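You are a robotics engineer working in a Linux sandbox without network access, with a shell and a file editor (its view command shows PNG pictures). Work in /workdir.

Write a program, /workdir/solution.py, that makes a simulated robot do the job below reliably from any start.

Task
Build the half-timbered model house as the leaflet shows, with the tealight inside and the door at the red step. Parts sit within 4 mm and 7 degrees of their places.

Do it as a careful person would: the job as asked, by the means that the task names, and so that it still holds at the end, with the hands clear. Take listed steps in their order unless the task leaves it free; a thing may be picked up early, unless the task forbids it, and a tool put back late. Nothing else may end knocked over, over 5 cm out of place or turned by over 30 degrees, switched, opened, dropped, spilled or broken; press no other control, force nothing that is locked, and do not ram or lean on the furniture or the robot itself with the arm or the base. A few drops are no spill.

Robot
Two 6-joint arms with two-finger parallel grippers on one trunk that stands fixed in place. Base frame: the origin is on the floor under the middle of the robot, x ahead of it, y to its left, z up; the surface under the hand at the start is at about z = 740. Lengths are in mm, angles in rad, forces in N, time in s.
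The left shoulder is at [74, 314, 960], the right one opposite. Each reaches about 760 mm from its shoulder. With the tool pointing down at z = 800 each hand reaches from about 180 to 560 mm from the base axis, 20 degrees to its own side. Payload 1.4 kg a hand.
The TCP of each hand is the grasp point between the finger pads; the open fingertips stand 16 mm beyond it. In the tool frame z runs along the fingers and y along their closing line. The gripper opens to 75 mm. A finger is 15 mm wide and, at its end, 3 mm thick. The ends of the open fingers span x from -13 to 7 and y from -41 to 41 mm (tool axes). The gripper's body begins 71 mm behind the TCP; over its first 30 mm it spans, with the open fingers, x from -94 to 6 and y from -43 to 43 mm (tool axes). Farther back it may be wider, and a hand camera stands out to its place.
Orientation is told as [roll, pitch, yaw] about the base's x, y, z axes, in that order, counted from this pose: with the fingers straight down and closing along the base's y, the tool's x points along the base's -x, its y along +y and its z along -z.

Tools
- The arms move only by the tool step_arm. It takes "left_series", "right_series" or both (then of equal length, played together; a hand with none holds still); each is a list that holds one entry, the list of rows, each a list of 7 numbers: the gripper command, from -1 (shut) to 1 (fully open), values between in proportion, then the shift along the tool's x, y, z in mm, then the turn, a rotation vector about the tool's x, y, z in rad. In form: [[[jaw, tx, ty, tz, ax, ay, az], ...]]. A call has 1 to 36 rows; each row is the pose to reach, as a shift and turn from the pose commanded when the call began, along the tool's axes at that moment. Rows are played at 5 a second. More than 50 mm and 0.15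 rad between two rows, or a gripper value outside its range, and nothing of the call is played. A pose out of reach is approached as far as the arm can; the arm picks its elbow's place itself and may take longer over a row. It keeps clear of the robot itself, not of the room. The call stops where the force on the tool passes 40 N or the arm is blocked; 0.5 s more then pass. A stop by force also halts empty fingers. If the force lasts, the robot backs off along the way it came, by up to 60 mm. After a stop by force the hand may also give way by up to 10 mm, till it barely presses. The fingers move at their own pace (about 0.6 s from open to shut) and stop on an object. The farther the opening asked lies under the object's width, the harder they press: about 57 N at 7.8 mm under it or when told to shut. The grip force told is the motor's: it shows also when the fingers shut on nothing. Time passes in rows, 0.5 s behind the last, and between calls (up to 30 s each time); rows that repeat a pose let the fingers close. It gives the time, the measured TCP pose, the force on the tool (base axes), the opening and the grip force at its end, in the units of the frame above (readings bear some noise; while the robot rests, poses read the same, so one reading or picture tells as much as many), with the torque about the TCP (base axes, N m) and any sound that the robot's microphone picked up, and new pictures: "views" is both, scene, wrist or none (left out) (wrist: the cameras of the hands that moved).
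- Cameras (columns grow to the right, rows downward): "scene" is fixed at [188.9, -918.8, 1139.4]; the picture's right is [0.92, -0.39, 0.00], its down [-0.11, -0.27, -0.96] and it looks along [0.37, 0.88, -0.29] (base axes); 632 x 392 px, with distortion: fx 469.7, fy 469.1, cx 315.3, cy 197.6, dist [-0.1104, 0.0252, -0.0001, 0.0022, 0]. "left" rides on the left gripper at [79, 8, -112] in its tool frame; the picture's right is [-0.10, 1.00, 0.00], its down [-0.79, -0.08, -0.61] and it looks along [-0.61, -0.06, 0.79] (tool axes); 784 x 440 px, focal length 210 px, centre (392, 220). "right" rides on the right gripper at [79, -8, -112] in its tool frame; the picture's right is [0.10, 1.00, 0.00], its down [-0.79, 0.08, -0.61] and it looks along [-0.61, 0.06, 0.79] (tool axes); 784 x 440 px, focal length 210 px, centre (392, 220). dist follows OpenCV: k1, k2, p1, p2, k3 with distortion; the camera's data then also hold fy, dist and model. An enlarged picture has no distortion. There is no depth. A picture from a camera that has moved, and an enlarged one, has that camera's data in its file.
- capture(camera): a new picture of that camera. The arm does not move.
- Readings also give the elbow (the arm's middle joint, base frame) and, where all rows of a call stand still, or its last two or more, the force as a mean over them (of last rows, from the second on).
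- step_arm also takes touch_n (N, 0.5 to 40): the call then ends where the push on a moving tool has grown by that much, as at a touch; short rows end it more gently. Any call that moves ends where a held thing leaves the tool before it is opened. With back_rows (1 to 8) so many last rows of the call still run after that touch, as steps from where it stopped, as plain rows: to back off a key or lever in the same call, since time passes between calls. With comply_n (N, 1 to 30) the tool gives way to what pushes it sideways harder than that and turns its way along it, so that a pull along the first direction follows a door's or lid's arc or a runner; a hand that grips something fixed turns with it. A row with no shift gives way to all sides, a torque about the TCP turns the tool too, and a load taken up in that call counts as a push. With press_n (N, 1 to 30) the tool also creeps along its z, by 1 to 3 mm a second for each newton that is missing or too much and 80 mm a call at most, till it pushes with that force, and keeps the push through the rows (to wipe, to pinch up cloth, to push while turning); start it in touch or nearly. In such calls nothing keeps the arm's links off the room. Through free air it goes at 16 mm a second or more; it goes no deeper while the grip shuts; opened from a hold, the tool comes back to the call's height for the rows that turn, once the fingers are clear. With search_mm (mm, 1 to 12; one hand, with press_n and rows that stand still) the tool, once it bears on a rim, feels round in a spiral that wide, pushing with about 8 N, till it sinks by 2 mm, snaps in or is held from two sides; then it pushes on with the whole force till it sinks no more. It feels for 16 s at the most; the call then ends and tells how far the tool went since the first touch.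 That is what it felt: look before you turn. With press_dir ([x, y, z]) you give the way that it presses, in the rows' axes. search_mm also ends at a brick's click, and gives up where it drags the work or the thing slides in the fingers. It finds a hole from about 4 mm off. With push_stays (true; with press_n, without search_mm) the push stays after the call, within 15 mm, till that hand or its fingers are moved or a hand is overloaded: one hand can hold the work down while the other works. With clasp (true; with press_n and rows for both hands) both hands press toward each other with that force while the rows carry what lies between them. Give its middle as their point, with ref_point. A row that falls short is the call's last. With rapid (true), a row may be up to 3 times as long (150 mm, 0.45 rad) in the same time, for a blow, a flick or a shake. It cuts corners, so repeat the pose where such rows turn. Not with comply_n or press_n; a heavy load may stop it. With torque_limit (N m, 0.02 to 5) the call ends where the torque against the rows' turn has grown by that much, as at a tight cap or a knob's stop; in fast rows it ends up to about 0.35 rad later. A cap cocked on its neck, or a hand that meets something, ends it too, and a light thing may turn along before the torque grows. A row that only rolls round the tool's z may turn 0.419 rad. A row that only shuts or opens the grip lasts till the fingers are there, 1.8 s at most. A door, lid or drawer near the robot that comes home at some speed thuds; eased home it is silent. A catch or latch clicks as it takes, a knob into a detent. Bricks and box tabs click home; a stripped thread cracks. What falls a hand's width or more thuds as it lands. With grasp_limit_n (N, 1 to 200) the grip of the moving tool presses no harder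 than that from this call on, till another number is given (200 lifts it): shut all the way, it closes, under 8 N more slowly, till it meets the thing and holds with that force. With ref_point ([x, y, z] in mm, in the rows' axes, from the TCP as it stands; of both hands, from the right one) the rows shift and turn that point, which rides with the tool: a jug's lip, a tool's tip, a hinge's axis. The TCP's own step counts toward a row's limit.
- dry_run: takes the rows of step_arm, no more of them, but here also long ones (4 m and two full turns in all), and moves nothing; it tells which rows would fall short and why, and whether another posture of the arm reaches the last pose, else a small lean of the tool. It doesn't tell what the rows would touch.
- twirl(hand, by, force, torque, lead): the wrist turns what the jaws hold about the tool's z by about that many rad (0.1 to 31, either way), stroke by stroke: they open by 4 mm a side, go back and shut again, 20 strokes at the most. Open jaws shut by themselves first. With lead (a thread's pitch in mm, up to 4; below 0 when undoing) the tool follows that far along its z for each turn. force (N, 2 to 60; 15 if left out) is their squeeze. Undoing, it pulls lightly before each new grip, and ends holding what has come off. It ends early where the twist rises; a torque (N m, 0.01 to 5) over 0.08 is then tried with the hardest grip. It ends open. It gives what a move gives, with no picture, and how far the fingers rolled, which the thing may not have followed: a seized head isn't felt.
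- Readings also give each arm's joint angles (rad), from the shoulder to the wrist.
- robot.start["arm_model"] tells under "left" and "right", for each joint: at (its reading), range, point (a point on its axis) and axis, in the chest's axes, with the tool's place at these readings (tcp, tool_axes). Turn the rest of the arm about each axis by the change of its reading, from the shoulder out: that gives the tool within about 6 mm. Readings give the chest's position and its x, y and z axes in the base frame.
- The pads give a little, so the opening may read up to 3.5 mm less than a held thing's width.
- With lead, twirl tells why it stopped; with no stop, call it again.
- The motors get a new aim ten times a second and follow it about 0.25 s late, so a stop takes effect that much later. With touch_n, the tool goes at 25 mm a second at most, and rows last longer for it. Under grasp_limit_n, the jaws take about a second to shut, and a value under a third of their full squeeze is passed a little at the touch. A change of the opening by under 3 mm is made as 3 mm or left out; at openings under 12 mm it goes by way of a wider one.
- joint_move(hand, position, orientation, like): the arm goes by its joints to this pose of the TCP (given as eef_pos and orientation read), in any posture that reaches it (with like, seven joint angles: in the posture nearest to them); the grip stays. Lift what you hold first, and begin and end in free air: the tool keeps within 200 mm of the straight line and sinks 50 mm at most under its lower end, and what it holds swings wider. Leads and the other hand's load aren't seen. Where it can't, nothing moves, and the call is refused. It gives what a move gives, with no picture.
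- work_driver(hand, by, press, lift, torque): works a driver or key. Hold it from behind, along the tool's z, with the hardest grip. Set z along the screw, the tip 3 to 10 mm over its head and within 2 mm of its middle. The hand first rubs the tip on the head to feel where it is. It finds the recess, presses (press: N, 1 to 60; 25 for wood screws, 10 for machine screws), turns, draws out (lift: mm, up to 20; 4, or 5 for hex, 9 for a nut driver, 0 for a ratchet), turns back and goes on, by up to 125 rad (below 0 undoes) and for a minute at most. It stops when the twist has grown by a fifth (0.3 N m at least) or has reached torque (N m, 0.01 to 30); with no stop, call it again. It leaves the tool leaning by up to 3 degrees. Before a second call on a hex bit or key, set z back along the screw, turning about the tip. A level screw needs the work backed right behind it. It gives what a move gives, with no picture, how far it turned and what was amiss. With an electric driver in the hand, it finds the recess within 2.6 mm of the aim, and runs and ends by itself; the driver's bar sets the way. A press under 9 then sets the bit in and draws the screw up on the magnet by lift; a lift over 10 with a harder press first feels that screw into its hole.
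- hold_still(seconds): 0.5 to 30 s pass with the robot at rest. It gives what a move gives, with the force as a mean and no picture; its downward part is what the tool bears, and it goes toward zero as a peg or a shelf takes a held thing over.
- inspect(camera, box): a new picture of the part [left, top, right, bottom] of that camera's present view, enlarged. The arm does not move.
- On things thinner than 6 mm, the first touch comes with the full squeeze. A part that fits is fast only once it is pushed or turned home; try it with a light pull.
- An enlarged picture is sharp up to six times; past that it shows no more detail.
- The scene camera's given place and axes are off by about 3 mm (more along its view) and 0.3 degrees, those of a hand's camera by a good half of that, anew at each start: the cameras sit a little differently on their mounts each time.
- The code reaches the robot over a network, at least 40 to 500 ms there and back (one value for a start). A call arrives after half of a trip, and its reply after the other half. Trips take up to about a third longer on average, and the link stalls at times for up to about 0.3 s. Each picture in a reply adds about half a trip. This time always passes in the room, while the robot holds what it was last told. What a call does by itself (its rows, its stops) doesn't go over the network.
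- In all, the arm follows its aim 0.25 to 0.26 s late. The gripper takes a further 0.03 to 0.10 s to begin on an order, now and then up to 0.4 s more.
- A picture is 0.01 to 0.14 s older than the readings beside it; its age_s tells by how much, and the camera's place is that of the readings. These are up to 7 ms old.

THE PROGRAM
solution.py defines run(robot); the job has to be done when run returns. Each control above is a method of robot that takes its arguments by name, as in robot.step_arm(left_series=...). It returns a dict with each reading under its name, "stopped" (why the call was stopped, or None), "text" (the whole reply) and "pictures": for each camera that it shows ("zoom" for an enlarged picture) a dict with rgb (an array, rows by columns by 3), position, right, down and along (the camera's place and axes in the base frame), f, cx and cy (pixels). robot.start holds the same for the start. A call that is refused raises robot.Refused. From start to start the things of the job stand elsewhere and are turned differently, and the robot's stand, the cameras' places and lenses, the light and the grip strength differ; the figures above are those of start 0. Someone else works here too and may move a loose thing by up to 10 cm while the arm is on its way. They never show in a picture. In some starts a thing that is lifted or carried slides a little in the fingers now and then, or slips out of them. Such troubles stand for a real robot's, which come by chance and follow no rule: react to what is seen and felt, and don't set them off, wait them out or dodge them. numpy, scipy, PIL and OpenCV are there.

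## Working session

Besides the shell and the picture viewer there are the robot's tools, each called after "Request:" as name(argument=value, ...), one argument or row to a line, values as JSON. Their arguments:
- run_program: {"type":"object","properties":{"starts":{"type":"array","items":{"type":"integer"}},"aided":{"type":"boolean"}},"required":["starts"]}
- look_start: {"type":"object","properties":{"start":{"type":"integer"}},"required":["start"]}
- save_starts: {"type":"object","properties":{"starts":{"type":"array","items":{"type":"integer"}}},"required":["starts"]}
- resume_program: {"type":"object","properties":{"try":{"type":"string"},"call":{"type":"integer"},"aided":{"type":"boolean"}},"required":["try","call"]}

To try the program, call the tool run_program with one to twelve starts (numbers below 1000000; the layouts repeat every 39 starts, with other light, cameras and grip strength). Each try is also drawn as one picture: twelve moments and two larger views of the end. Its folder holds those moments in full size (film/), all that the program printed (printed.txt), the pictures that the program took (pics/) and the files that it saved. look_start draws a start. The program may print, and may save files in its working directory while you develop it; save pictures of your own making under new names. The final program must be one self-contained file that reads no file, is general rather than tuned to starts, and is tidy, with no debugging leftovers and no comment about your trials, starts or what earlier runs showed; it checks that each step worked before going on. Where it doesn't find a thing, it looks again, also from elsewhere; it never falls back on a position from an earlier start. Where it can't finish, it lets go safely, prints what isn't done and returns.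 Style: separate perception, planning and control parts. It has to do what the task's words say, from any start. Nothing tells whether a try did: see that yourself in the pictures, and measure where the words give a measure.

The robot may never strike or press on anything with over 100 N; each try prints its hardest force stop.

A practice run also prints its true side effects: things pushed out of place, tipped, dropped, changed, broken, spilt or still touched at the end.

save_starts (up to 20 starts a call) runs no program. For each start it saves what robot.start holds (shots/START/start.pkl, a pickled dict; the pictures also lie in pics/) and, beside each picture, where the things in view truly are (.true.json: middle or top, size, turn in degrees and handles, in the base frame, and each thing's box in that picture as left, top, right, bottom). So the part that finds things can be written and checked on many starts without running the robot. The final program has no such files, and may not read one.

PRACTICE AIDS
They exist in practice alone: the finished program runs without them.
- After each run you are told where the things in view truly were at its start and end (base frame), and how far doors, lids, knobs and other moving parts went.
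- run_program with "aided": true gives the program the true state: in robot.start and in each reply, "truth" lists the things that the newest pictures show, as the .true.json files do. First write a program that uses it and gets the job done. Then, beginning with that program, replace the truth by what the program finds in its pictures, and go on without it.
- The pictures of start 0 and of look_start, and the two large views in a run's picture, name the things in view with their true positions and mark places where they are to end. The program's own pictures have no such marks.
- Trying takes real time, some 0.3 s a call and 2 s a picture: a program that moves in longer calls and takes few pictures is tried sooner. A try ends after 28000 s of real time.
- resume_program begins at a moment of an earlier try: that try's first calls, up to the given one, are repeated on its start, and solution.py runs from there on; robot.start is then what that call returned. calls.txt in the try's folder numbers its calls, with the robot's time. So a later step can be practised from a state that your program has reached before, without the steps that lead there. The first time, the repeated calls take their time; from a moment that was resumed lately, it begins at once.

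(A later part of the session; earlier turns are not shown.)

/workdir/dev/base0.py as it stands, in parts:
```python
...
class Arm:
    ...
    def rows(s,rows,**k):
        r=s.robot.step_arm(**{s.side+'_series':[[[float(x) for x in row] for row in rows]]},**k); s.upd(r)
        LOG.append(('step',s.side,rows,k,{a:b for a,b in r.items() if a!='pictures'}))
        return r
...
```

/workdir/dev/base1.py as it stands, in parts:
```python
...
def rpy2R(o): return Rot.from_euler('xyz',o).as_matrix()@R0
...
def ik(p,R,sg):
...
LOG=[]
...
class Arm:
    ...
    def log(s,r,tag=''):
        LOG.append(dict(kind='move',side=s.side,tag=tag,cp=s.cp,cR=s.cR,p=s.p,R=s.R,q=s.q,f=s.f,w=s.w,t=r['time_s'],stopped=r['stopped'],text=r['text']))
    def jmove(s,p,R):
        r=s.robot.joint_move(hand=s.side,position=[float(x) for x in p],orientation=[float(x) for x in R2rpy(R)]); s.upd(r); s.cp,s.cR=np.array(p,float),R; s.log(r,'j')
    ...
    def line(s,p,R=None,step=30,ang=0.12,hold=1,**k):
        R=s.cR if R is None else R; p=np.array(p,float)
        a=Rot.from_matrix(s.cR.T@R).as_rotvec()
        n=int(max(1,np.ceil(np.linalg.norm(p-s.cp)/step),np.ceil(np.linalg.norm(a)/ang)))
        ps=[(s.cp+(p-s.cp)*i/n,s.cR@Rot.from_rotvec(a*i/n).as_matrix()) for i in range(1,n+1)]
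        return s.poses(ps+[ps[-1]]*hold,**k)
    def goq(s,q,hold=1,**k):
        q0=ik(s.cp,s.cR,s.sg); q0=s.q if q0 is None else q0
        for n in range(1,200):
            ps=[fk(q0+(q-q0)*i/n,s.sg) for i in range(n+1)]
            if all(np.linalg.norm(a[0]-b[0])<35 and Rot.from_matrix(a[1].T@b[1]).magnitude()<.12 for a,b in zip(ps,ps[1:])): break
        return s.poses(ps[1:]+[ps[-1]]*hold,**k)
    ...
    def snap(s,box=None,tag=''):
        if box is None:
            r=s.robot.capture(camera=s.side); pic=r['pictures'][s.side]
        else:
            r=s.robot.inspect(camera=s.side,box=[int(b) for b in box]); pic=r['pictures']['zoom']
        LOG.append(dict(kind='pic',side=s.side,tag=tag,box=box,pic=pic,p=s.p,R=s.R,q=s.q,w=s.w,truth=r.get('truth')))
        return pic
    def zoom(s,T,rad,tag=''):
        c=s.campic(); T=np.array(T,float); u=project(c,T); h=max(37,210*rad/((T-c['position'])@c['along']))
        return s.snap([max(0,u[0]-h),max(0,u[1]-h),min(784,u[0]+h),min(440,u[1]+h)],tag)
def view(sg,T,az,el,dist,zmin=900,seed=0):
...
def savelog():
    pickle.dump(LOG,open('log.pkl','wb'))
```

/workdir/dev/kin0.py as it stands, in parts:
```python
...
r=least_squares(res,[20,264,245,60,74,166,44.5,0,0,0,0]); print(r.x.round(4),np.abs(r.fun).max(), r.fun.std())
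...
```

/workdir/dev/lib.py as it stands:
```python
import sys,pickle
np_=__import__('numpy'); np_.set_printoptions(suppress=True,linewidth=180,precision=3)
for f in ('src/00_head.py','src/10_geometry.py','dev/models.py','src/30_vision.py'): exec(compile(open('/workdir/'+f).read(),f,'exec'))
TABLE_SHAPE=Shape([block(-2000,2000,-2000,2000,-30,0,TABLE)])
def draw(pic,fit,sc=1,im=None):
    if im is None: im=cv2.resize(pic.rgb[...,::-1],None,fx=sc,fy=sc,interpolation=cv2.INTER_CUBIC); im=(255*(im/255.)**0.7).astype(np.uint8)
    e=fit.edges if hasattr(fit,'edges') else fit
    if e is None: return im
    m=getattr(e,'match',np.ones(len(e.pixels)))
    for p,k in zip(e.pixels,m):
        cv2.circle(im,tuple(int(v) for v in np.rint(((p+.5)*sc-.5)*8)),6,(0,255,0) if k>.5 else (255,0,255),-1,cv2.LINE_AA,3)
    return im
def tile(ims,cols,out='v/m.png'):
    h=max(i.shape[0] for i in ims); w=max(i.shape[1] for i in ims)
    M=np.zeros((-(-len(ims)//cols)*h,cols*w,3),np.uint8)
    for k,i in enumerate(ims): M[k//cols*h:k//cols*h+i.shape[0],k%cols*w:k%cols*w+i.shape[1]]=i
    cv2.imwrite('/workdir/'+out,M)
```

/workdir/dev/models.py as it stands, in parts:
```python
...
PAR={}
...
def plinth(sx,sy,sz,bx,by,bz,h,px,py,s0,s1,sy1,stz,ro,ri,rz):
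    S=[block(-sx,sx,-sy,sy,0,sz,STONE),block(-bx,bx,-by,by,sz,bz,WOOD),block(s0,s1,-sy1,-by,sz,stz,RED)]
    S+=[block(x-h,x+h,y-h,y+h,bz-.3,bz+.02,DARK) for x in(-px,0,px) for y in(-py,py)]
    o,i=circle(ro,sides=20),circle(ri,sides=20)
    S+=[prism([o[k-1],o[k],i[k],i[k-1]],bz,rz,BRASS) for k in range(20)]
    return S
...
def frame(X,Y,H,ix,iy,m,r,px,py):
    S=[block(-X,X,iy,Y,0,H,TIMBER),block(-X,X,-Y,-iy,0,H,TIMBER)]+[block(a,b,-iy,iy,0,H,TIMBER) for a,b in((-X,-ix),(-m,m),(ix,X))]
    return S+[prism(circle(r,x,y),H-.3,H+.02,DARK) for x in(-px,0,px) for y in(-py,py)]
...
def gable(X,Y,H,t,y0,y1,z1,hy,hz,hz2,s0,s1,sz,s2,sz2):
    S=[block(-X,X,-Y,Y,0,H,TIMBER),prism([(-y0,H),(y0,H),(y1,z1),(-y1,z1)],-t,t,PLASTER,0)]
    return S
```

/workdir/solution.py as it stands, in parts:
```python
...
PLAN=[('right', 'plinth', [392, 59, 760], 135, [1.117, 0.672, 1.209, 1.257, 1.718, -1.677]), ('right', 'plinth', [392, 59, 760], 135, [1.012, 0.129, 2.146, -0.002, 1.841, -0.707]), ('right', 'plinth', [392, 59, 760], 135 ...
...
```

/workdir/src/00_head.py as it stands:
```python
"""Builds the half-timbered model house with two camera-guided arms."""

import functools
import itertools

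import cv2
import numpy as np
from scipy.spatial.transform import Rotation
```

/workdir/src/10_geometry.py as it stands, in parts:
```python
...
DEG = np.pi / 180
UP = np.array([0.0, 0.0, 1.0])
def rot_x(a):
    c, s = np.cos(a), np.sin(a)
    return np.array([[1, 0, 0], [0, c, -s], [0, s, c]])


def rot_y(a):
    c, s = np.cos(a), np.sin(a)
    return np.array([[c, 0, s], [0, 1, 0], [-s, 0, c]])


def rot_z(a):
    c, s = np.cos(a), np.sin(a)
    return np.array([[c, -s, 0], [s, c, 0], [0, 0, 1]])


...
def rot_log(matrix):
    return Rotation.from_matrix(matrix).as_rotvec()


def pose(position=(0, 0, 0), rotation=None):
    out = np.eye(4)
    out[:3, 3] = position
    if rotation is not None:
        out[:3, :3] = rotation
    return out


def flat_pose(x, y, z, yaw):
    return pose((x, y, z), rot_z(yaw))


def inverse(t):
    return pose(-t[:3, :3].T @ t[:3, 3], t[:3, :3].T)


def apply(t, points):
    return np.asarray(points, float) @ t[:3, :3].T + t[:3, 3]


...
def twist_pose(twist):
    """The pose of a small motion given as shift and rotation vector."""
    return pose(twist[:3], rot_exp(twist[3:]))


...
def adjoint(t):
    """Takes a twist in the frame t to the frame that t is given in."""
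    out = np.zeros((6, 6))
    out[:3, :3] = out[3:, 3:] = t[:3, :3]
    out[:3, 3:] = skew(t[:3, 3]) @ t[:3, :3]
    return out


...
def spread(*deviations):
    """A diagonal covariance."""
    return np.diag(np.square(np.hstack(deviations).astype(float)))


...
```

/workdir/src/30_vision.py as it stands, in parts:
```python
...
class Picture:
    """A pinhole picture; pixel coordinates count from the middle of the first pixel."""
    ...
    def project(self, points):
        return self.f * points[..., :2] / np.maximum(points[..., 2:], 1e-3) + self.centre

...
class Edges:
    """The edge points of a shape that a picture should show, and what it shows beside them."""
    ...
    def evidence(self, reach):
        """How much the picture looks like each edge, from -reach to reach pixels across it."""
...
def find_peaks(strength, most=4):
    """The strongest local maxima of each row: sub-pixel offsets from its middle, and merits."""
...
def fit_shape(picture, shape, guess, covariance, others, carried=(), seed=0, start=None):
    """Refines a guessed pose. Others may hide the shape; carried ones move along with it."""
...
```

View /workdir/v/m.png

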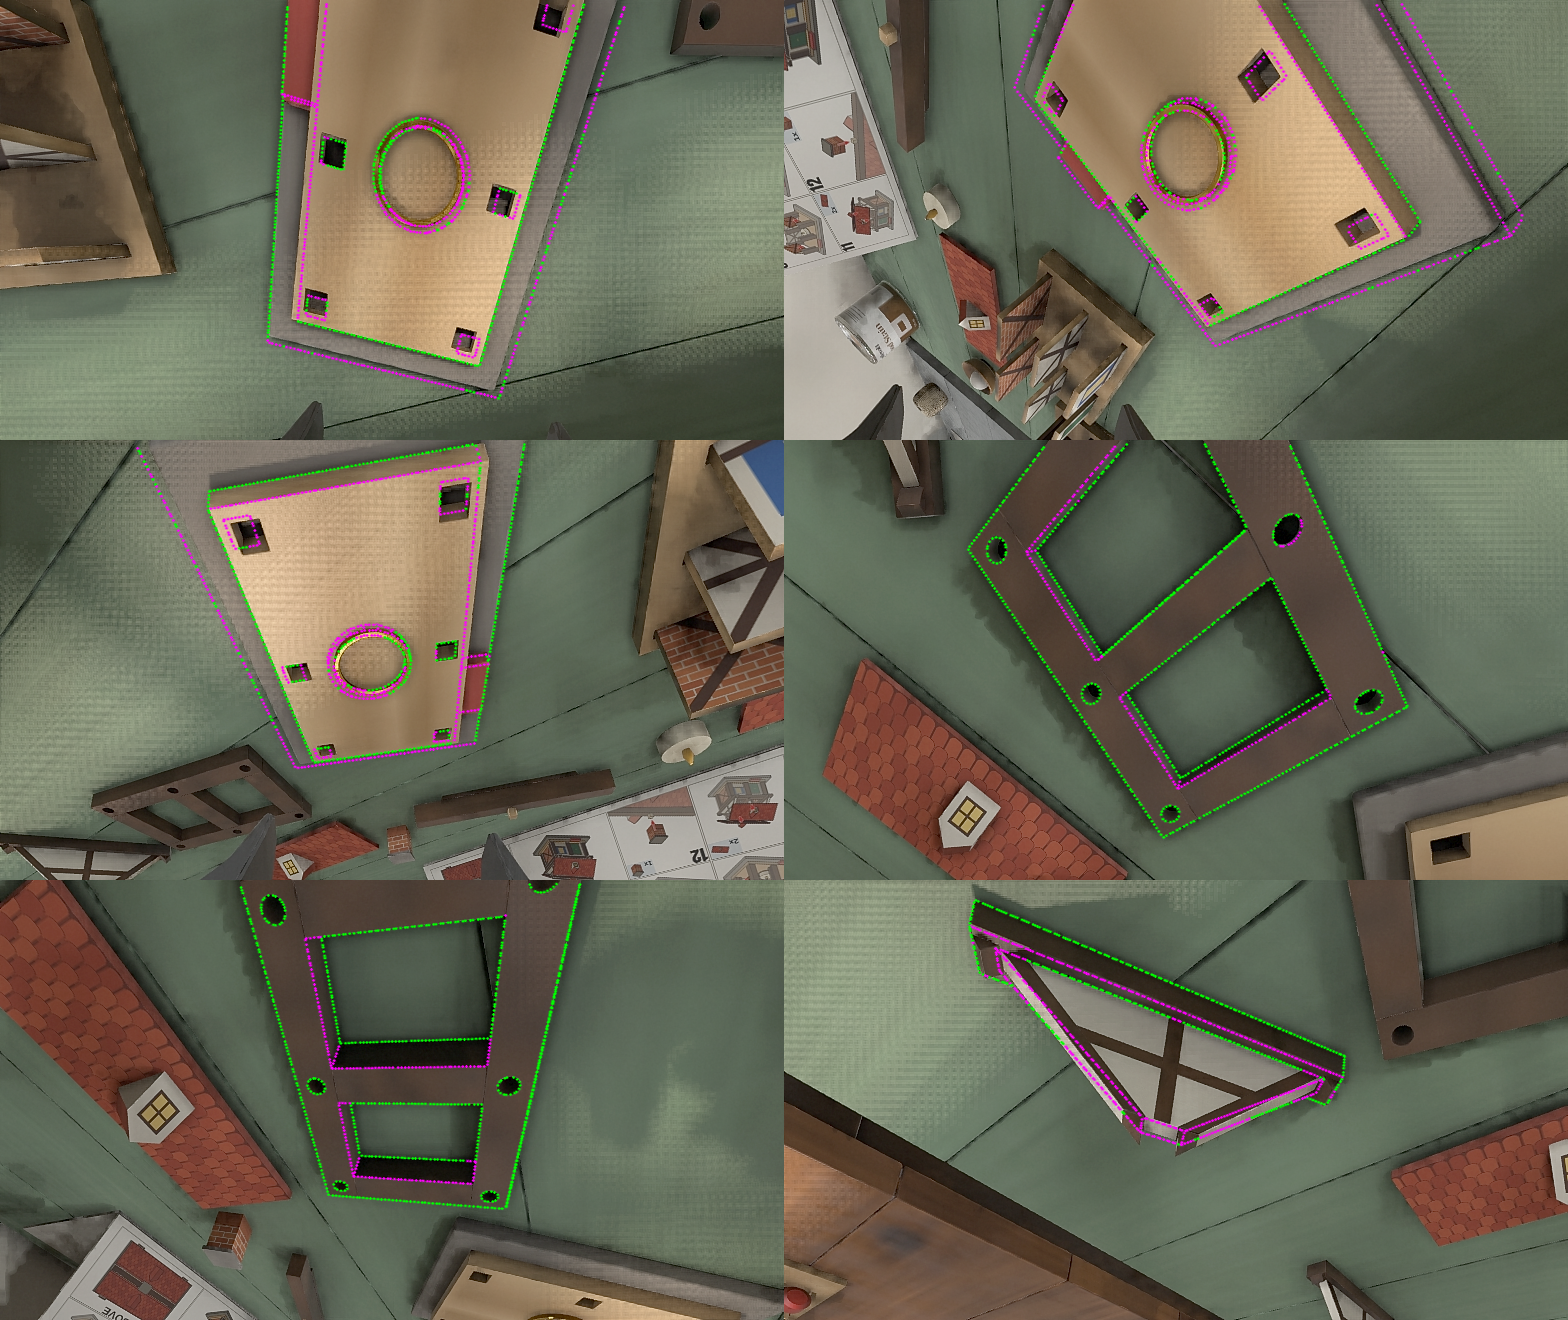

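```bash
cd /workdir; cat >> dev/lib.py <<'E'
def campri(g,t=6,r=2.5):
    A=adjoint(inverse(g)); return A@spread([t]*3,[r*DEG]*3)@A.T
def dims(name,obs,free,widths=(5,4,3,3,2,2,1.5,1.2,1,1,.8,.8),show=True):
    """obs: list of [pic, place, carried(list), others]"""
    P=PAR[name]; build=globals()[name]; n=len(free)
    for w in widths:
        sh=build(); dC=[(build(**{k:P[k]+.01}).corners-sh.corners)/.01 for k in free]
        H=np.zeros((n+6*len(obs),)*2); b=np.zeros(len(H)); H[:n,:n]+=np.eye(n)*.05; E=[]
        for i,o in enumerate(obs):
            pic,pl,car,oth=o[:4]
            e=Edges(pic,sh,pl,[(s,pl@t) for s,t in car]+oth,count=1200); off,mer=find_peaks(e.evidence(int(3*w+4)))
            odds=mer*np.exp(-.5*(off/w)**2); shr=odds/(odds.sum(1,keepdims=True)+.12)
            a,c,s=e.rows[:,13].astype(int),e.rows[:,14].astype(int),e.rows[:,15:16]
            J=np.zeros((len(a),len(H))); J[:,n+6*i:n+6*i+6]=e.jacobian
            for k in range(n): J[:,k]=((dC[k][a]*(1-s)+dC[k][c]*s)*e.gradient).sum(1)
            wt=e.trust*.25
            H+=J.T@(J*(wt*shr.sum(1))[:,None]); b+=J.T@(wt*(shr*off).sum(1)); e.match=shr.sum(1); E.append(e)
            H[n+6*i:n+6*i+6,n+6*i:n+6*i+6]+=np.linalg.inv(o[4] if len(o)>4 else spread([10]*3,[.1]*3))
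        x=np.linalg.solve(H,b)
        for k in range(n): P[free[k]]+=x[k]
        for i,o in enumerate(obs): o[1]=o[1]@twist_pose(x[n+6*i:n+6*i+6])
    sd=np.sqrt(np.diag(np.linalg.inv(H)))
    print(name,', '.join(f'{k}={P[k]:.2f}({sd[i]:.2f})' for i,k in enumerate(free)),'match',[round(e.match.mean(),2) for e in E])
    return [draw(o[0],e) for o,e in zip(obs,E)]
def rectify(pic,place,o,u,v,ur,vr,sc=6,grid=10):
    U,V=np.meshgrid(np.arange(ur[0],ur[1],1/sc),np.arange(vr[1],vr[0],-1/sc))
    P=np.array(o,float)+U[...,None]*np.array(u,float)+V[...,None]*np.array(v,float)
    im=cv2.remap(pic.rgb[...,::-1],pic.project(apply(place,P)).astype('f4'),None,cv2.INTER_CUBIC); im=(255*(im/255.)**0.6).astype(np.uint8)
    for a in range(int(np.ceil(ur[0]/grid))*grid,int(ur[1]),grid):
        x=int((a-ur[0])*sc); im[::4,x]=(255,255,0); cv2.putText(im,str(a),(x+1,10),0,.35,(0,255,255))
    for a in range(int(np.ceil((vr[0]+.5)/grid))*grid,int(vr[1]),grid):
        y=int((vr[1]-a)*sc); im[y,::4]=(255,255,0); cv2.putText(im,str(a),(1,y-1),0,.35,(0,255,255))
    return im
TB=[(TABLE_SHAPE,np.eye(4))]
E
cat > /tmp/t.py <<'E'
exec(open('dev/lib.py').read())
L=[l for l in pickle.load(open('runs/007_start0/log.pkl','rb')) if l['kind']=='pic']
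PAR['plinth'].update(bx=87,by=57)
OB={'plinth':(plinth(),flat_pose(392,59,740,152*DEG)),'frame':(frame(),flat_pose(444,-175,740,-105*DEG)),'gable':(gable(),flat_pose(415,-346,740,125*DEG))}
O={}
for l in L[:11]:
    pic=Picture(l['pic']); sh,T=OB[l['tag']]; g=inverse(pic.told)@T
    f=fit_shape(pic,sh,g,campri(g),[],carried=TB); O.setdefault(l['tag'],[]).append([pic,f.place,TB,[]])
ims=dims('plinth',O['plinth'],[k for k in PAR['plinth'] if k not in('px',)])
dims('frame',O['frame'],[k for k in PAR['frame'] if k not in('X',)])
dims('gable',O['gable'],['X','H','t','y0','y1','z1'])
g=O['gable']
tile(ims[1:3]+[rectify(g[1][0],g[1][1],[5,0,0],[0,1,0],[0,0,1],(-85,85),(-5,85),4.6),rectify(g[3][0],g[3][1],[-5,0,0],[0,1,0],[0,0,1],(-85,85),(-5,85),4.6)],2)
E
python3 /tmp/t.py
```

```text
plinth sx=104.18(0.18), sy=74.38(0.14), sz=13.95(0.39), bx=88.36(0.12), by=58.28(0.10), bz=25.52(0.36), h=5.61(0.05), py=44.97(0.10), s0=-59.51(0.39), s1=-15.00(0.23), sy1=73.13(0.26), stz=22.48(0.53), ro=22.91(0.07), ri=19.80(0.07), rz=28.75(0.40) match [np.float64(0.85), np.float64(0.62), np.float64(0.7), np.float64(0.58)]
frame Y=55.27(0.08), H=14.44(0.14), ix=65.24(0.09), iy=34.95(0.08), m=10.15(0.06), r=4.56(0.05), px=75.34(0.11), py=45.16(0.10) match [np.float64(0.71), np.float64(0.7), np.float64(0.54)]
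gable X=10.05(0.05), H=11.88(0.15), t=3.98(0.05), y0=70.03(0.14), y1=16.05(0.27), z1=65.07(0.68) match [np.float64(0.73), np.float64(0.52), np.float64(0.8), np.float64(0.51)]
```

View /workdir/v/m.png

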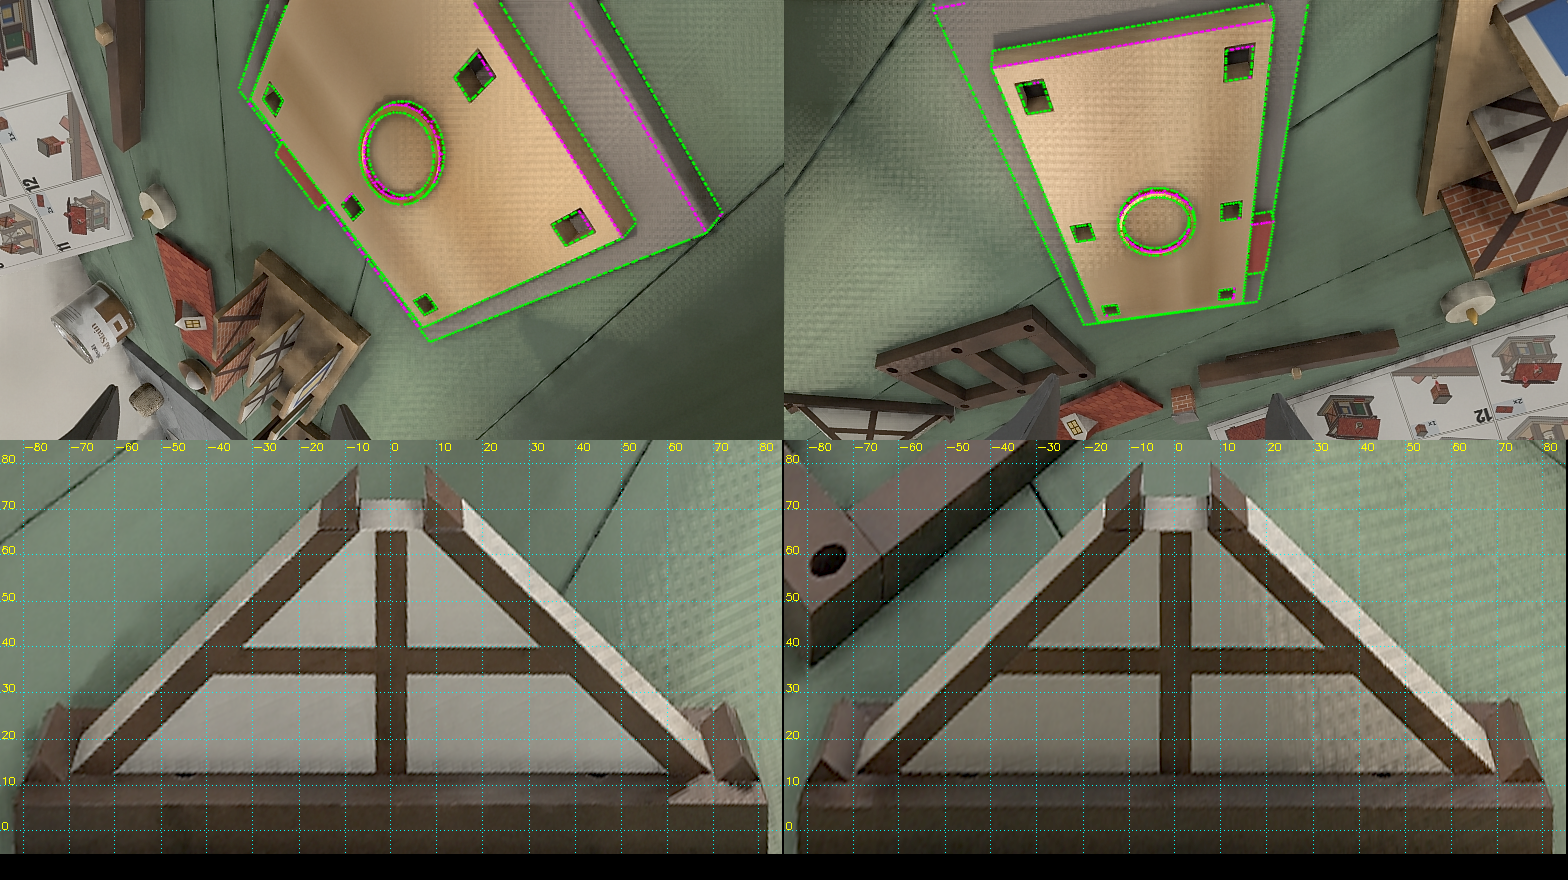

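```bash
cd /workdir; cat > /tmp/g.py <<'E'
exec(open('dev/base1.py').read())
plan=[]
rng=np.random.default_rng(1)
def add(side,name,T,rad,views,zmin=890):
    sg=1 if side=='right' else -1
    for az,el,d in views:
        q=view(sg,T,az,el,d,zmin=zmin,seed=len(plan)); plan.append((side,name,T,rad,q.round(3).tolist()))
add('right','plinth',[392,59,760],170,[(rng.uniform(120,330),rng.uniform(45,85),rng.uniform(260,330)) for i in range(10)])
add('right','frame',[444,-175,750],140,[(rng.uniform(100,300),rng.uniform(45,85),rng.uniform(260,330)) for i in range(8)])
add('right','gable',[415,-346,777],100,[(35,40,250),(305,35,250),(215,35,250)],zmin=850)
add('right','roof',[602,-195,755],130,[(180,25,260),(270,25,280),(90,30,280)],zmin=830)
add('right','ridge',[640,75,755],130,[(160,25,280),(180,35,250)],zmin=830)
add('left','plinth',[392,59,760],170,[(rng.uniform(30,240),rng.uniform(45,85),rng.uniform(260,330)) for i in range(14)])
add('left','posts',[400,480,800],150,[(180,75,300),(140,55,300),(230,55,300)])
add('left','panels',[460,305,780],170,[(180,75,300),(140,55,300),(230,55,300)])
open('/tmp/plan.txt','w').write('PLAN='+repr(plan)+'\n')
E
python3 /tmp/g.py; cat dev/base1.py /tmp/plan.txt > solution.py; cat >> solution.py <<'E'
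def run(robot):
    A={s:Arm(robot,s) for s in ('left','right')}
    for a in A.values(): a.jmove(a.p+[0,0,5],rpy2R([0,0,0]))
    a=A['right']
    sc=robot.start['pictures']['scene']
    def scene(tag):
        u=project(sc,a.p+[20,0,50]); r=robot.inspect(camera='scene',box=[int(u[0]-90),int(u[1]-70),int(u[0]+90),int(u[1]+70)])
        LOG.append(dict(kind='scene',tag=tag,pic=r['pictures']['zoom'],p=a.p,R=a.R,q=a.q,w=a.w))
    for yaw in (-0.3,1.25,-1.8):
        a.goq(ik(np.array([400,-330,930.]),rpy2R([0,0,yaw]),1)); scene('g')
    a.goq(ik(np.array([560,-250,1020.]),rpy2R([0,-1.2,0]),1))
    for j in (1,0,-0.5,-1):
        a.jaw=j; a.line(a.cp,hold=3); a.snap([220,140,560,400],'jaw'); a.snap([322,160,462,240],'jaw')
    a.jaw=1
    last=None
    for k,(side,name,T,rad,q) in enumerate(PLAN):
        a=A[side]
        if side=='left' and last=='right': A['right'].goq(np.array([0,.2,1.5,1.3,1.57,0]))
        last=side
        a.goq(np.array(q)); a.zoom(T,rad,name)
        if name=='plinth' and k%4==0:
            for s in (1,-1):
                a.goq(np.array(q)+s*0.04*np.array([1,-1,1,1,1,1])); a.goq(np.array(q)); a.zoom(T,rad,name)
    savelog()
E
```

```text
(no output)
```

Request:
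run_program(
  starts=[0],
)

```text
start 0: the program ran to its end; ended at 300 s after 150 calls; force stops 0; side effects: none; picture: runs/008_start0/film.png
truly, at the start (base frame, mm): house plinth middle [392.0, 59.0, 754.0], turned 152.0 degrees; electric tealight middle [650.0, 225.0, 756.0], turned -153.0 degrees; corner post middle [348.0, 504.0, 803.0], turned 2.0 degrees; corner post middle [400.0, 505.0, 803.0], turned -88.0 degrees; corner post middle [452.0, 507.0, 803.0], turned 2.0 degrees; corner post middle [350.0, 452.0, 803.0], turned -88.0 degrees; wall post middle [402.0, 453.0, 797.0], turned 2.0 degrees; wall post middle [454.0, 455.0, 797.0], turned -88.0 degrees; door panel middle [422.0, 366.0, 783.0], turned -100.0 degrees; window panel middle [404.0, 260.0, 783.0], turned -100.0 degrees; plaster panel middle [468.0, 359.0, 783.0], turned -100.0 degrees; plaster panel middle [450.0, 252.0, 783.0], turned -100.0 degrees; brick panel middle [513.0, 351.0, 783.0], turned -100.0 degrees; brick panel middle [495.0, 245.0, 783.0], turned -100.0 degrees; timber frame middle [444.0, -175.0, 747.0], turned -105.0 degrees; house gable middle [415.0, -346.0, 777.0], turned 125.0 degrees
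truly, at the end (base frame, mm): house plinth middle [392.0, 87.0, 754.0], turned 154.0 degrees; electric tealight middle [650.0, 225.0, 756.0], turned -153.0 degrees; corner post middle [348.0, 504.0, 803.0], turned 2.0 degrees; corner post middle [400.0, 505.0, 803.0], turned -88.0 degrees; corner post middle [452.0, 507.0, 803.0], turned 2.0 degrees; corner post middle [350.0, 452.0, 803.0], turned -88.0 degrees; wall post middle [402.0, 453.0, 797.0], turned 2.0 degrees; wall post middle [454.0, 455.0, 797.0], turned -88.0 degrees; door panel middle [422.0, 366.0, 783.0], turned -100.0 degrees; window panel middle [404.0, 260.0, 783.0], turned -100.0 degrees; plaster panel middle [468.0, 359.0, 783.0], turned -100.0 degrees; plaster panel middle [450.0, 252.0, 783.0], turned -100.0 degrees; brick panel middle [513.0, 351.0, 783.0], turned -100.0 degrees; brick panel middle [495.0, 245.0, 783.0], turned -100.0 degrees; timber frame middle [444.0, -175.0, 747.0], turned -105.0 degrees; house gable middle [415.0, -346.0, 777.0], turned 125.0 degrees
```

```bash
cd /workdir; d=$(ls -d runs/* | tail -1); echo $d; cat $d/printed.txt | cut -c1-200; cat > /tmp/t.py <<E
exec(open('dev/lib.py').read())
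L=pickle.load(open('$d/log.pkl','rb'))
tile([(255*(l['pic']['rgb'][...,::-1]/255.)**.5).astype('u1') for l in L if l['kind']=='scene']+[(255*(l['pic']['rgb'][...,::-1]/255.)**.5).astype('u1') for l in L if l['tag']=='jaw'][::3],2)
E
python3 /tmp/t.py
```

```text
runs/008_start0
```

View /workdir/v/m.png

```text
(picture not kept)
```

```bash
cd /workdir; ls -l --time-style=full-iso runs/008_start0 | cut -c25-
cat > /tmp/t.py <<'E'
exec(open('dev/lib.py').read())
L=[l for l in pickle.load(open('runs/008_start0/log.pkl','rb')) if l['kind']=='pic' and l['tag'] in('plinth','frame')]
PAR['plinth'].update(sx=104.5,sy=74.5,sz=13.5,bx=88,by=58,bz=25,s0=-59.5,s1=-15.5,stz=22,ro=23,ri=19.8,rz=28)
PAR['frame'].update(H=14.5)
OB={'plinth':(plinth(),flat_pose(392,59,740,152*DEG)),'frame':(frame(),flat_pose(444,-175,740,-105*DEG))}
O={}
for l in L:
    pic=Picture(l['pic']); sh,T=OB[l['tag']]; W=inverse(pic.told); g=W@T
    f=max([fit_shape(pic,sh,g,campri(g,14,3),[],carried=TB,seed=s) for s in range(3)],key=lambda f:f.quality)
    cam=T@inverse(f.place); tool=pose(l['p'],l['R']); tt=cam@W@tool
    print(l['side'][0],l['tag'],round(f.quality,2),(tt[:3,3]-l['p']).round(1),(rot_log(tt[:3,:3]@l['R'].T)/DEG).round(2),l['q'].round(2))
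    if f.quality>.5: O.setdefault(l['tag'],[]).append([pic,f.place,TB,[]]); l['o']=O[l['tag']][-1]
dims('plinth',O['plinth'],[k for k in PAR['plinth'] if k not in('px',)],widths=(2,1.5,1,.8,.8))
dims('frame',O['frame'],[k for k in PAR['frame'] if k not in('X',)],widths=(2,1.5,1,.8,.8))
pickle.dump([dict(side=l['side'],tag=l['tag'],q=l['q'],tool=pose(l['p'],l['R']),told=l['o'][0].told,place=l['o'][1]) for l in L if 'o' in l],open('/tmp/cal.pkl','wb'))
E
python3 /tmp/t.py | sed 's/np.float64//g'
```

```text
     2912 1970-01-01 00:00:00.000000000 +0000 calls.txt
     4096 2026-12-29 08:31:49.256077432 +0000 film
  1618071 1970-01-01 00:00:00.000000000 +0000 film.png
 70650621 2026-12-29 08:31:07.192079321 +0000 log.pkl
     4096 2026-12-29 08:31:07.102610048 +0000 pics
        0 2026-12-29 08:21:29.004123152 +0000 printed.txt
    10769 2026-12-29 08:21:28.719036368 +0000 solution.py
r plinth 0.84 [-4.9  7.8  2.4] [ 1.42 -2.57  1.13] [ 1.1   0.53  1.47  1.1   1.71 -1.74]
r plinth 0.83 [-6.1  8.5  2.6] [ 1.4  -2.48  1.43] [ 1.11  0.54  1.46  1.12  1.73 -1.74]
r plinth 0.83 [-5.   7.8  1.9] [ 1.34 -2.56  1.26] [ 1.1   0.56  1.46  1.1   1.71 -1.75]
r plinth 0.77 [-3.8  3.9  2.1] [ 0.53 -3.23  0.73] [ 0.64  0.56  1.36  0.86  0.94 -1.79]
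r plinth 0.78 [-3.   3.7  1. ] [ 0.83 -3.46  0.88] [ 0.73  0.83  0.75  1.39  1.23 -1.13]
r plinth 0.8 [-2.7  7.3  1.7] [ 0.07 -2.87  0.91] [0.74 0.75 0.98 1.2  1.68 1.75]
r plinth 0.82 [-5.8  6.9  7.6] [-0.37 -3.11  0.51] [0.65 0.26 1.93 0.3  1.64 1.87]
r plinth 0.83 [-5.3  6.8  8.2] [-0.31 -3.03  0.47] [0.65 0.23 1.95 0.3  1.63 1.87]
r plinth 0.81 [-4.8  5.9  7.9] [-0.37 -3.13  0.31] [0.64 0.26 1.94 0.29 1.62 1.87]
r plinth 0.78 [-9.6  3.8  4.7] [ 1.55 -2.67  0.39] [ 1.2   0.31  1.89  0.28  2.19 -0.43]
r plinth 0.77 [-9.2 10.4  0.3] [ 0.92 -2.98  1.12] [1.04 0.96 0.52 1.42 1.97 0.93]
r plinth 0.81 [-4.8  9.4  0.1] [ 0.36 -3.47  1.41] [0.81 0.46 1.33 1.3  1.76 1.6 ]
r plinth 0.83 [-2.2  6.8  2.4] [ 0.57 -2.81  0.89] [ 0.88  0.73  0.93  1.3   1.38 -1.62]
r plinth 0.83 [-4.5  9.   2.2] [ 0.53 -2.83  1.29] [ 0.88  0.73  0.92  1.3   1.38 -1.61]
r plinth 0.83 [-2.3  7.4  1.6] [ 0.63 -2.71  1.01] [ 0.87  0.76  0.92  1.28  1.37 -1.64]
r plinth 0.74 [-5.2  9.   2.2] [ 0.96 -2.59  1.09] [1.02 0.45 1.38 1.18 2.04 1.4 ]
r frame 0.75 [-4.1  0.5  3.3] [-1.36 -3.51  0.1 ] [ 0.05 -0.05  2.18  0.44  0.99  0.15]
r frame 0.66 [-2.9  0.2 -1. ] [ 0.01 -4.22  0.97] [ 0.32  0.51  1.26  1.45  1.36 -1.09]
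r frame 0.76 [-2.3  2.3  4.1] [ 0.24 -2.98  0.99] [0.36 0.7  1.06 1.24 1.72 1.15]
r frame 0.81 [-1.5  4.2  0.8] [-0.52 -3.51  1.56] [0.29 0.53 1.29 1.42 1.67 1.66]
r frame 0.76 [-2.6  0.4  2.1] [-1.46 -3.38  0.79] [0.01 0.23 1.78 0.85 1.4  0.09]
r frame 0.76 [-2.2  0.2  0. ] [-1.37 -3.4   1.21] [-0.04  0.27  1.74  1.06  1.52  0.82]
r frame 0.75 [-0.1  2.1  0.3] [-1.17 -3.47  1.14] [0.15 0.34 1.56 1.35 1.61 1.78]
r frame 0.73 [-1.8 -1.3  0.7] [-1.18 -3.36  1.09] [ 0.04  0.28  1.64  1.15  1.03 -1.37]
l plinth 0.72 [  1.8 -27.3   1.2] [-0.71  0.25 -1.61] [ 0.26  0.7   1.02  1.4   0.99 -1.11]
l plinth 0.86 [ -1.9 -28.2   1.6] [-0.61  0.37 -1.66] [0.43 0.33 1.62 0.95 1.6  1.54]
l plinth 0.72 [ -0.7 -28.2   2. ] [-0.21 -0.05 -1.87] [ 0.31  0.23  1.83  0.73  1.13 -1.07]
l plinth 0.73 [ -0.4 -28.1   2.6] [-0.24  0.04 -1.9 ] [ 0.31  0.21  1.86  0.73  1.13 -1.07]
l plinth 0.72 [  0.4 -26.4   2.1] [-0.15 -0.1  -1.63] [ 0.3   0.23  1.84  0.71  1.11 -1.09]
l plinth 0.84 [ -1.7 -27.2   1.9] [-0.36  0.26 -1.89] [0.36 0.09 2.15 0.32 1.42 1.74]
l plinth 0.78 [  0.8 -24.5   1.1] [-0.69  0.57 -1.51] [ 0.65  0.13  1.78  1.05  1.41 -1.81]
l plinth 0.71 [ -6.7 -26.8  -0.5] [-0.15  0.77 -1.8 ] [0.84 0.57 1.34 0.91 1.9  1.35]
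l plinth 0.74 [ -3.9 -24.1  -4.3] [ 0.88  0.56 -1.19] [ 1.3   0.47  1.81  0.85  2.19 -1.6 ]
l plinth 0.73 [ -5.8 -25.9  -4. ] [ 0.93  0.44 -1.47] [ 1.3   0.44  1.83  0.85  2.21 -1.61]
l plinth 0.73 [ -3.4 -24.8  -4.1] [ 0.97  0.64 -1.23] [ 1.29  0.46  1.82  0.84  2.19 -1.63]
l plinth 0.83 [ -1.9 -27.6   0.3] [-0.42  0.34 -1.58] [ 0.66  0.51  1.21  1.4   1.42 -1.78]
l plinth 0.87 [ -1.9 -29.6   1.6] [-0.66  0.35 -1.75] [0.42 0.42 1.47 1.19 1.52 1.47]
l plinth 0.81 [  3.1 -27.8   2.3] [-1.3  -0.49 -1.33] [0.14 0.56 1.48 1.26 1.3  1.43]
l plinth 0.66 [ -5.3 -26.3  -0.4] [-0.24  0.81 -1.4 ] [0.99 0.22 1.74 1.18 2.18 1.83]
l plinth 0.66 [ -6.6 -27.   -0.6] [-0.23  0.63 -1.67] [1.   0.2  1.75 1.19 2.21 1.84]
l plinth 0.67 [ -5.2 -26.1  -0.6] [-0.28  0.77 -1.38] [0.99 0.22 1.73 1.18 2.19 1.84]
l plinth 0.75 [  2.7 -29.2   3.4] [-1.12 -0.13 -1.66] [-0.04  0.41  1.78  0.83  1.11  1.81]
l plinth 0.74 [ -4.5 -25.3  -1. ] [ 0.35  0.93 -1.48] [0.94 0.34 1.73 0.8  1.98 0.32]
l plinth 0.73 [  0.4 -29.4   2.6] [-1.36 -0.16 -1.51] [0.05 0.96 0.92 1.25 0.98 1.56]
plinth sx=104.88(0.07), sy=74.72(0.05), sz=12.52(0.17), bx=88.69(0.05), by=58.47(0.04), bz=24.57(0.16), h=5.45(0.02), py=45.12(0.04), s0=-60.52(0.10), s1=-15.02(0.09), sy1=73.31(0.08), stz=21.33(0.21), ro=23.16(0.03), ri=19.72(0.03), rz=27.27(0.18) match [(0.85), (0.85), (0.85), (0.78), (0.68), (0.83), (0.83), (0.84), (0.84), (0.68), (0.69), (0.74), (0.86), (0.85), (0.86), (0.65), (0.65), (0.86), (0.61), (0.61), (0.6), (0.84), (0.77), (0.61), (0.67), (0.66), (0.66), (0.85), (0.87), (0.85), (0.56), (0.56), (0.57), (0.71), (0.64), (0.7)]
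frame Y=55.06(0.06), H=14.11(0.15), ix=64.90(0.07), iy=34.80(0.07), m=10.14(0.07), r=4.45(0.04), px=75.03(0.08), py=45.03(0.08) match [(0.55), (0.53), (0.63), (0.67), (0.57), (0.61), (0.62), (0.55)]
```

```bash
cd /workdir; cat > solution.py <<'E'
import time,os
def run(robot):
    def T(n,f):
        t=time.time(); r=f(); print(n,round(time.time()-t,2),r['time_s'],end='; ')
    print('begin',time.time()%10000,os.cpu_count(),os.getcwd())
    T('hold',lambda:robot.hold_still(seconds=10))
    T('step',lambda:robot.step_arm(right_series=[[[1,0,0,-10*(i%2),0,0,0] for i in range(35)]]))
    T('step1',lambda:robot.step_arm(right_series=[[[1,0,0,0,0,0,0]]]))
    for i in range(2): T('cap',lambda:robot.capture(camera='right'))
    for i in range(2): T('zoom',lambda:robot.inspect(camera='right',box=[300,100,500,210]))
    T('zoom6',lambda:robot.inspect(camera='right',box=[300,100,400,150]))
    T('dry',lambda:{**robot.dry_run(right_series=[[[1,0,0,0,0,0,0]]]),'time_s':0})
    t=time.process_time()
    while time.process_time()-t<3: pass
    T('step1',lambda:robot.step_arm(right_series=[[[1,0,0,0,0,0,0]]]))
    print('end',time.time()%10000)
E
cat > /tmp/t.py <<'E'
exec(open('dev/lib.py').read())
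from scipy.optimize import least_squares
D=pickle.load(open('/tmp/cal.pkl','rb'))
def frames(q,sg):
    O=[];A=[]
    R=rot_z(sg*q[0]); p=np.array([60,-300.*sg,960]); O.append(p);A.append(UP*sg); p=p+R@[20,0,0]
    O.append(p);A.append(R[:,1]); R=R@rot_y(q[1]); p=p+R@[0,0,264]
    O.append(p);A.append(R[:,1]); R=R@rot_y(q[2]); p=p+R@[-60,0,245]
    O.append(p);A.append(R[:,1]); R=R@rot_y(q[3]+.0058); p=p+R@[0,0,73.5]
    O.append(p);A.append(R[:,0]*sg); R=R@rot_x(sg*(q[4]-np.pi/2)); O.append(p);A.append(R[:,2]*sg); R=R@rot_z(sg*q[5])
    return np.array(O),np.array(A),pose(p+R@[44,0,166.8],R)
def model(d,x,mode):
    sg=1 if d['side']=='right' else -1
    O,A,T=frames(d['q'],sg); com=apply(T,[-44,0,-110])
    tq=np.array([np.cross(com-O[i],-UP)@A[i] for i in range(6)])/300
    dq=x[:6]*DEG+mode*np.r_[0,x[6:10],0]*tq*DEG
    T2=frames(d['q']+dq,sg)[2]
    return T2@inverse(T)@d['told']@twist_pose(np.r_[x[10:13],x[13:16]*DEG])
for side,obs in(('right',{'plinth':(392,59,152),'frame':(444,-175,-105)}),('left',{'plinth':(392,87,154)})):
  for mode in (0,1):
    dd=[d for d in D if d['side']==side]; names=list(obs)
    def res(x,full=False):
        o=[]
        for d in dd:
            k=names.index(d['tag']); p=np.array(obs[d['tag']])+x[16+3*k:19+3*k]
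            cam=flat_pose(p[0],p[1],740,p[2]*DEG)@inverse(d['place']); m=model(d,x,mode)
            tcp=inverse(d['told'])@d['tool']
            o.append(np.r_[(cam@tcp)[:3,3]-(m@tcp)[:3,3],rot_log(cam[:3,:3]@m[:3,:3].T)/DEG*4])
        if full: return np.array(o)/[1,1,1,4,4,4]
        return np.r_[np.ravel(o),x[:10]/3,x[10:13]/1.5,x[13:16]/.2,x[16:]/.3]
    r=least_squares(res,np.zeros(16+3*len(names))); print(side,mode,r.x.round(2)); print('  rms',res(r.x,True).std(0))
E
python3 /tmp/t.py
```

```text
right 0 [ 1.31 -1.72  2.66 -3.49  1.58 -0.75 -0.    0.   -0.   -0.    1.29 -0.07 -2.32 -0.17  0.08  0.01  1.45 -0.33  0.66  0.88  1.71  0.74]
  rms [1.539 1.837 2.141 0.34  0.247 0.192]
right 1 [ 1.35 -4.28  5.44 -3.71  1.62 -0.64  1.7  -2.7   1.9   2.92  0.97 -0.21 -1.91 -0.2   0.02 -0.02  1.06 -0.61  0.59  0.49  1.5   0.62]
  rms [1.44  1.863 0.892 0.381 0.24  0.191]
left 0 [-0.24  0.18  0.34 -0.35 -0.81 -0.59 -0.   -0.   -0.   -0.    0.14  2.02 -4.51  0.02 -0.12 -0.1   0.38 -0.12 -0.73]
  rms [1.185 0.792 1.334 0.214 0.146 0.129]
left 1 [-0.23  0.28  1.67 -0.42 -0.79 -0.58 -0.06 -1.57  1.53 -0.5   0.2   1.95 -4.64  0.03 -0.11 -0.09  0.42 -0.15 -0.74]
  rms [1.242 0.866 1.192 0.176 0.141 0.128]
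```

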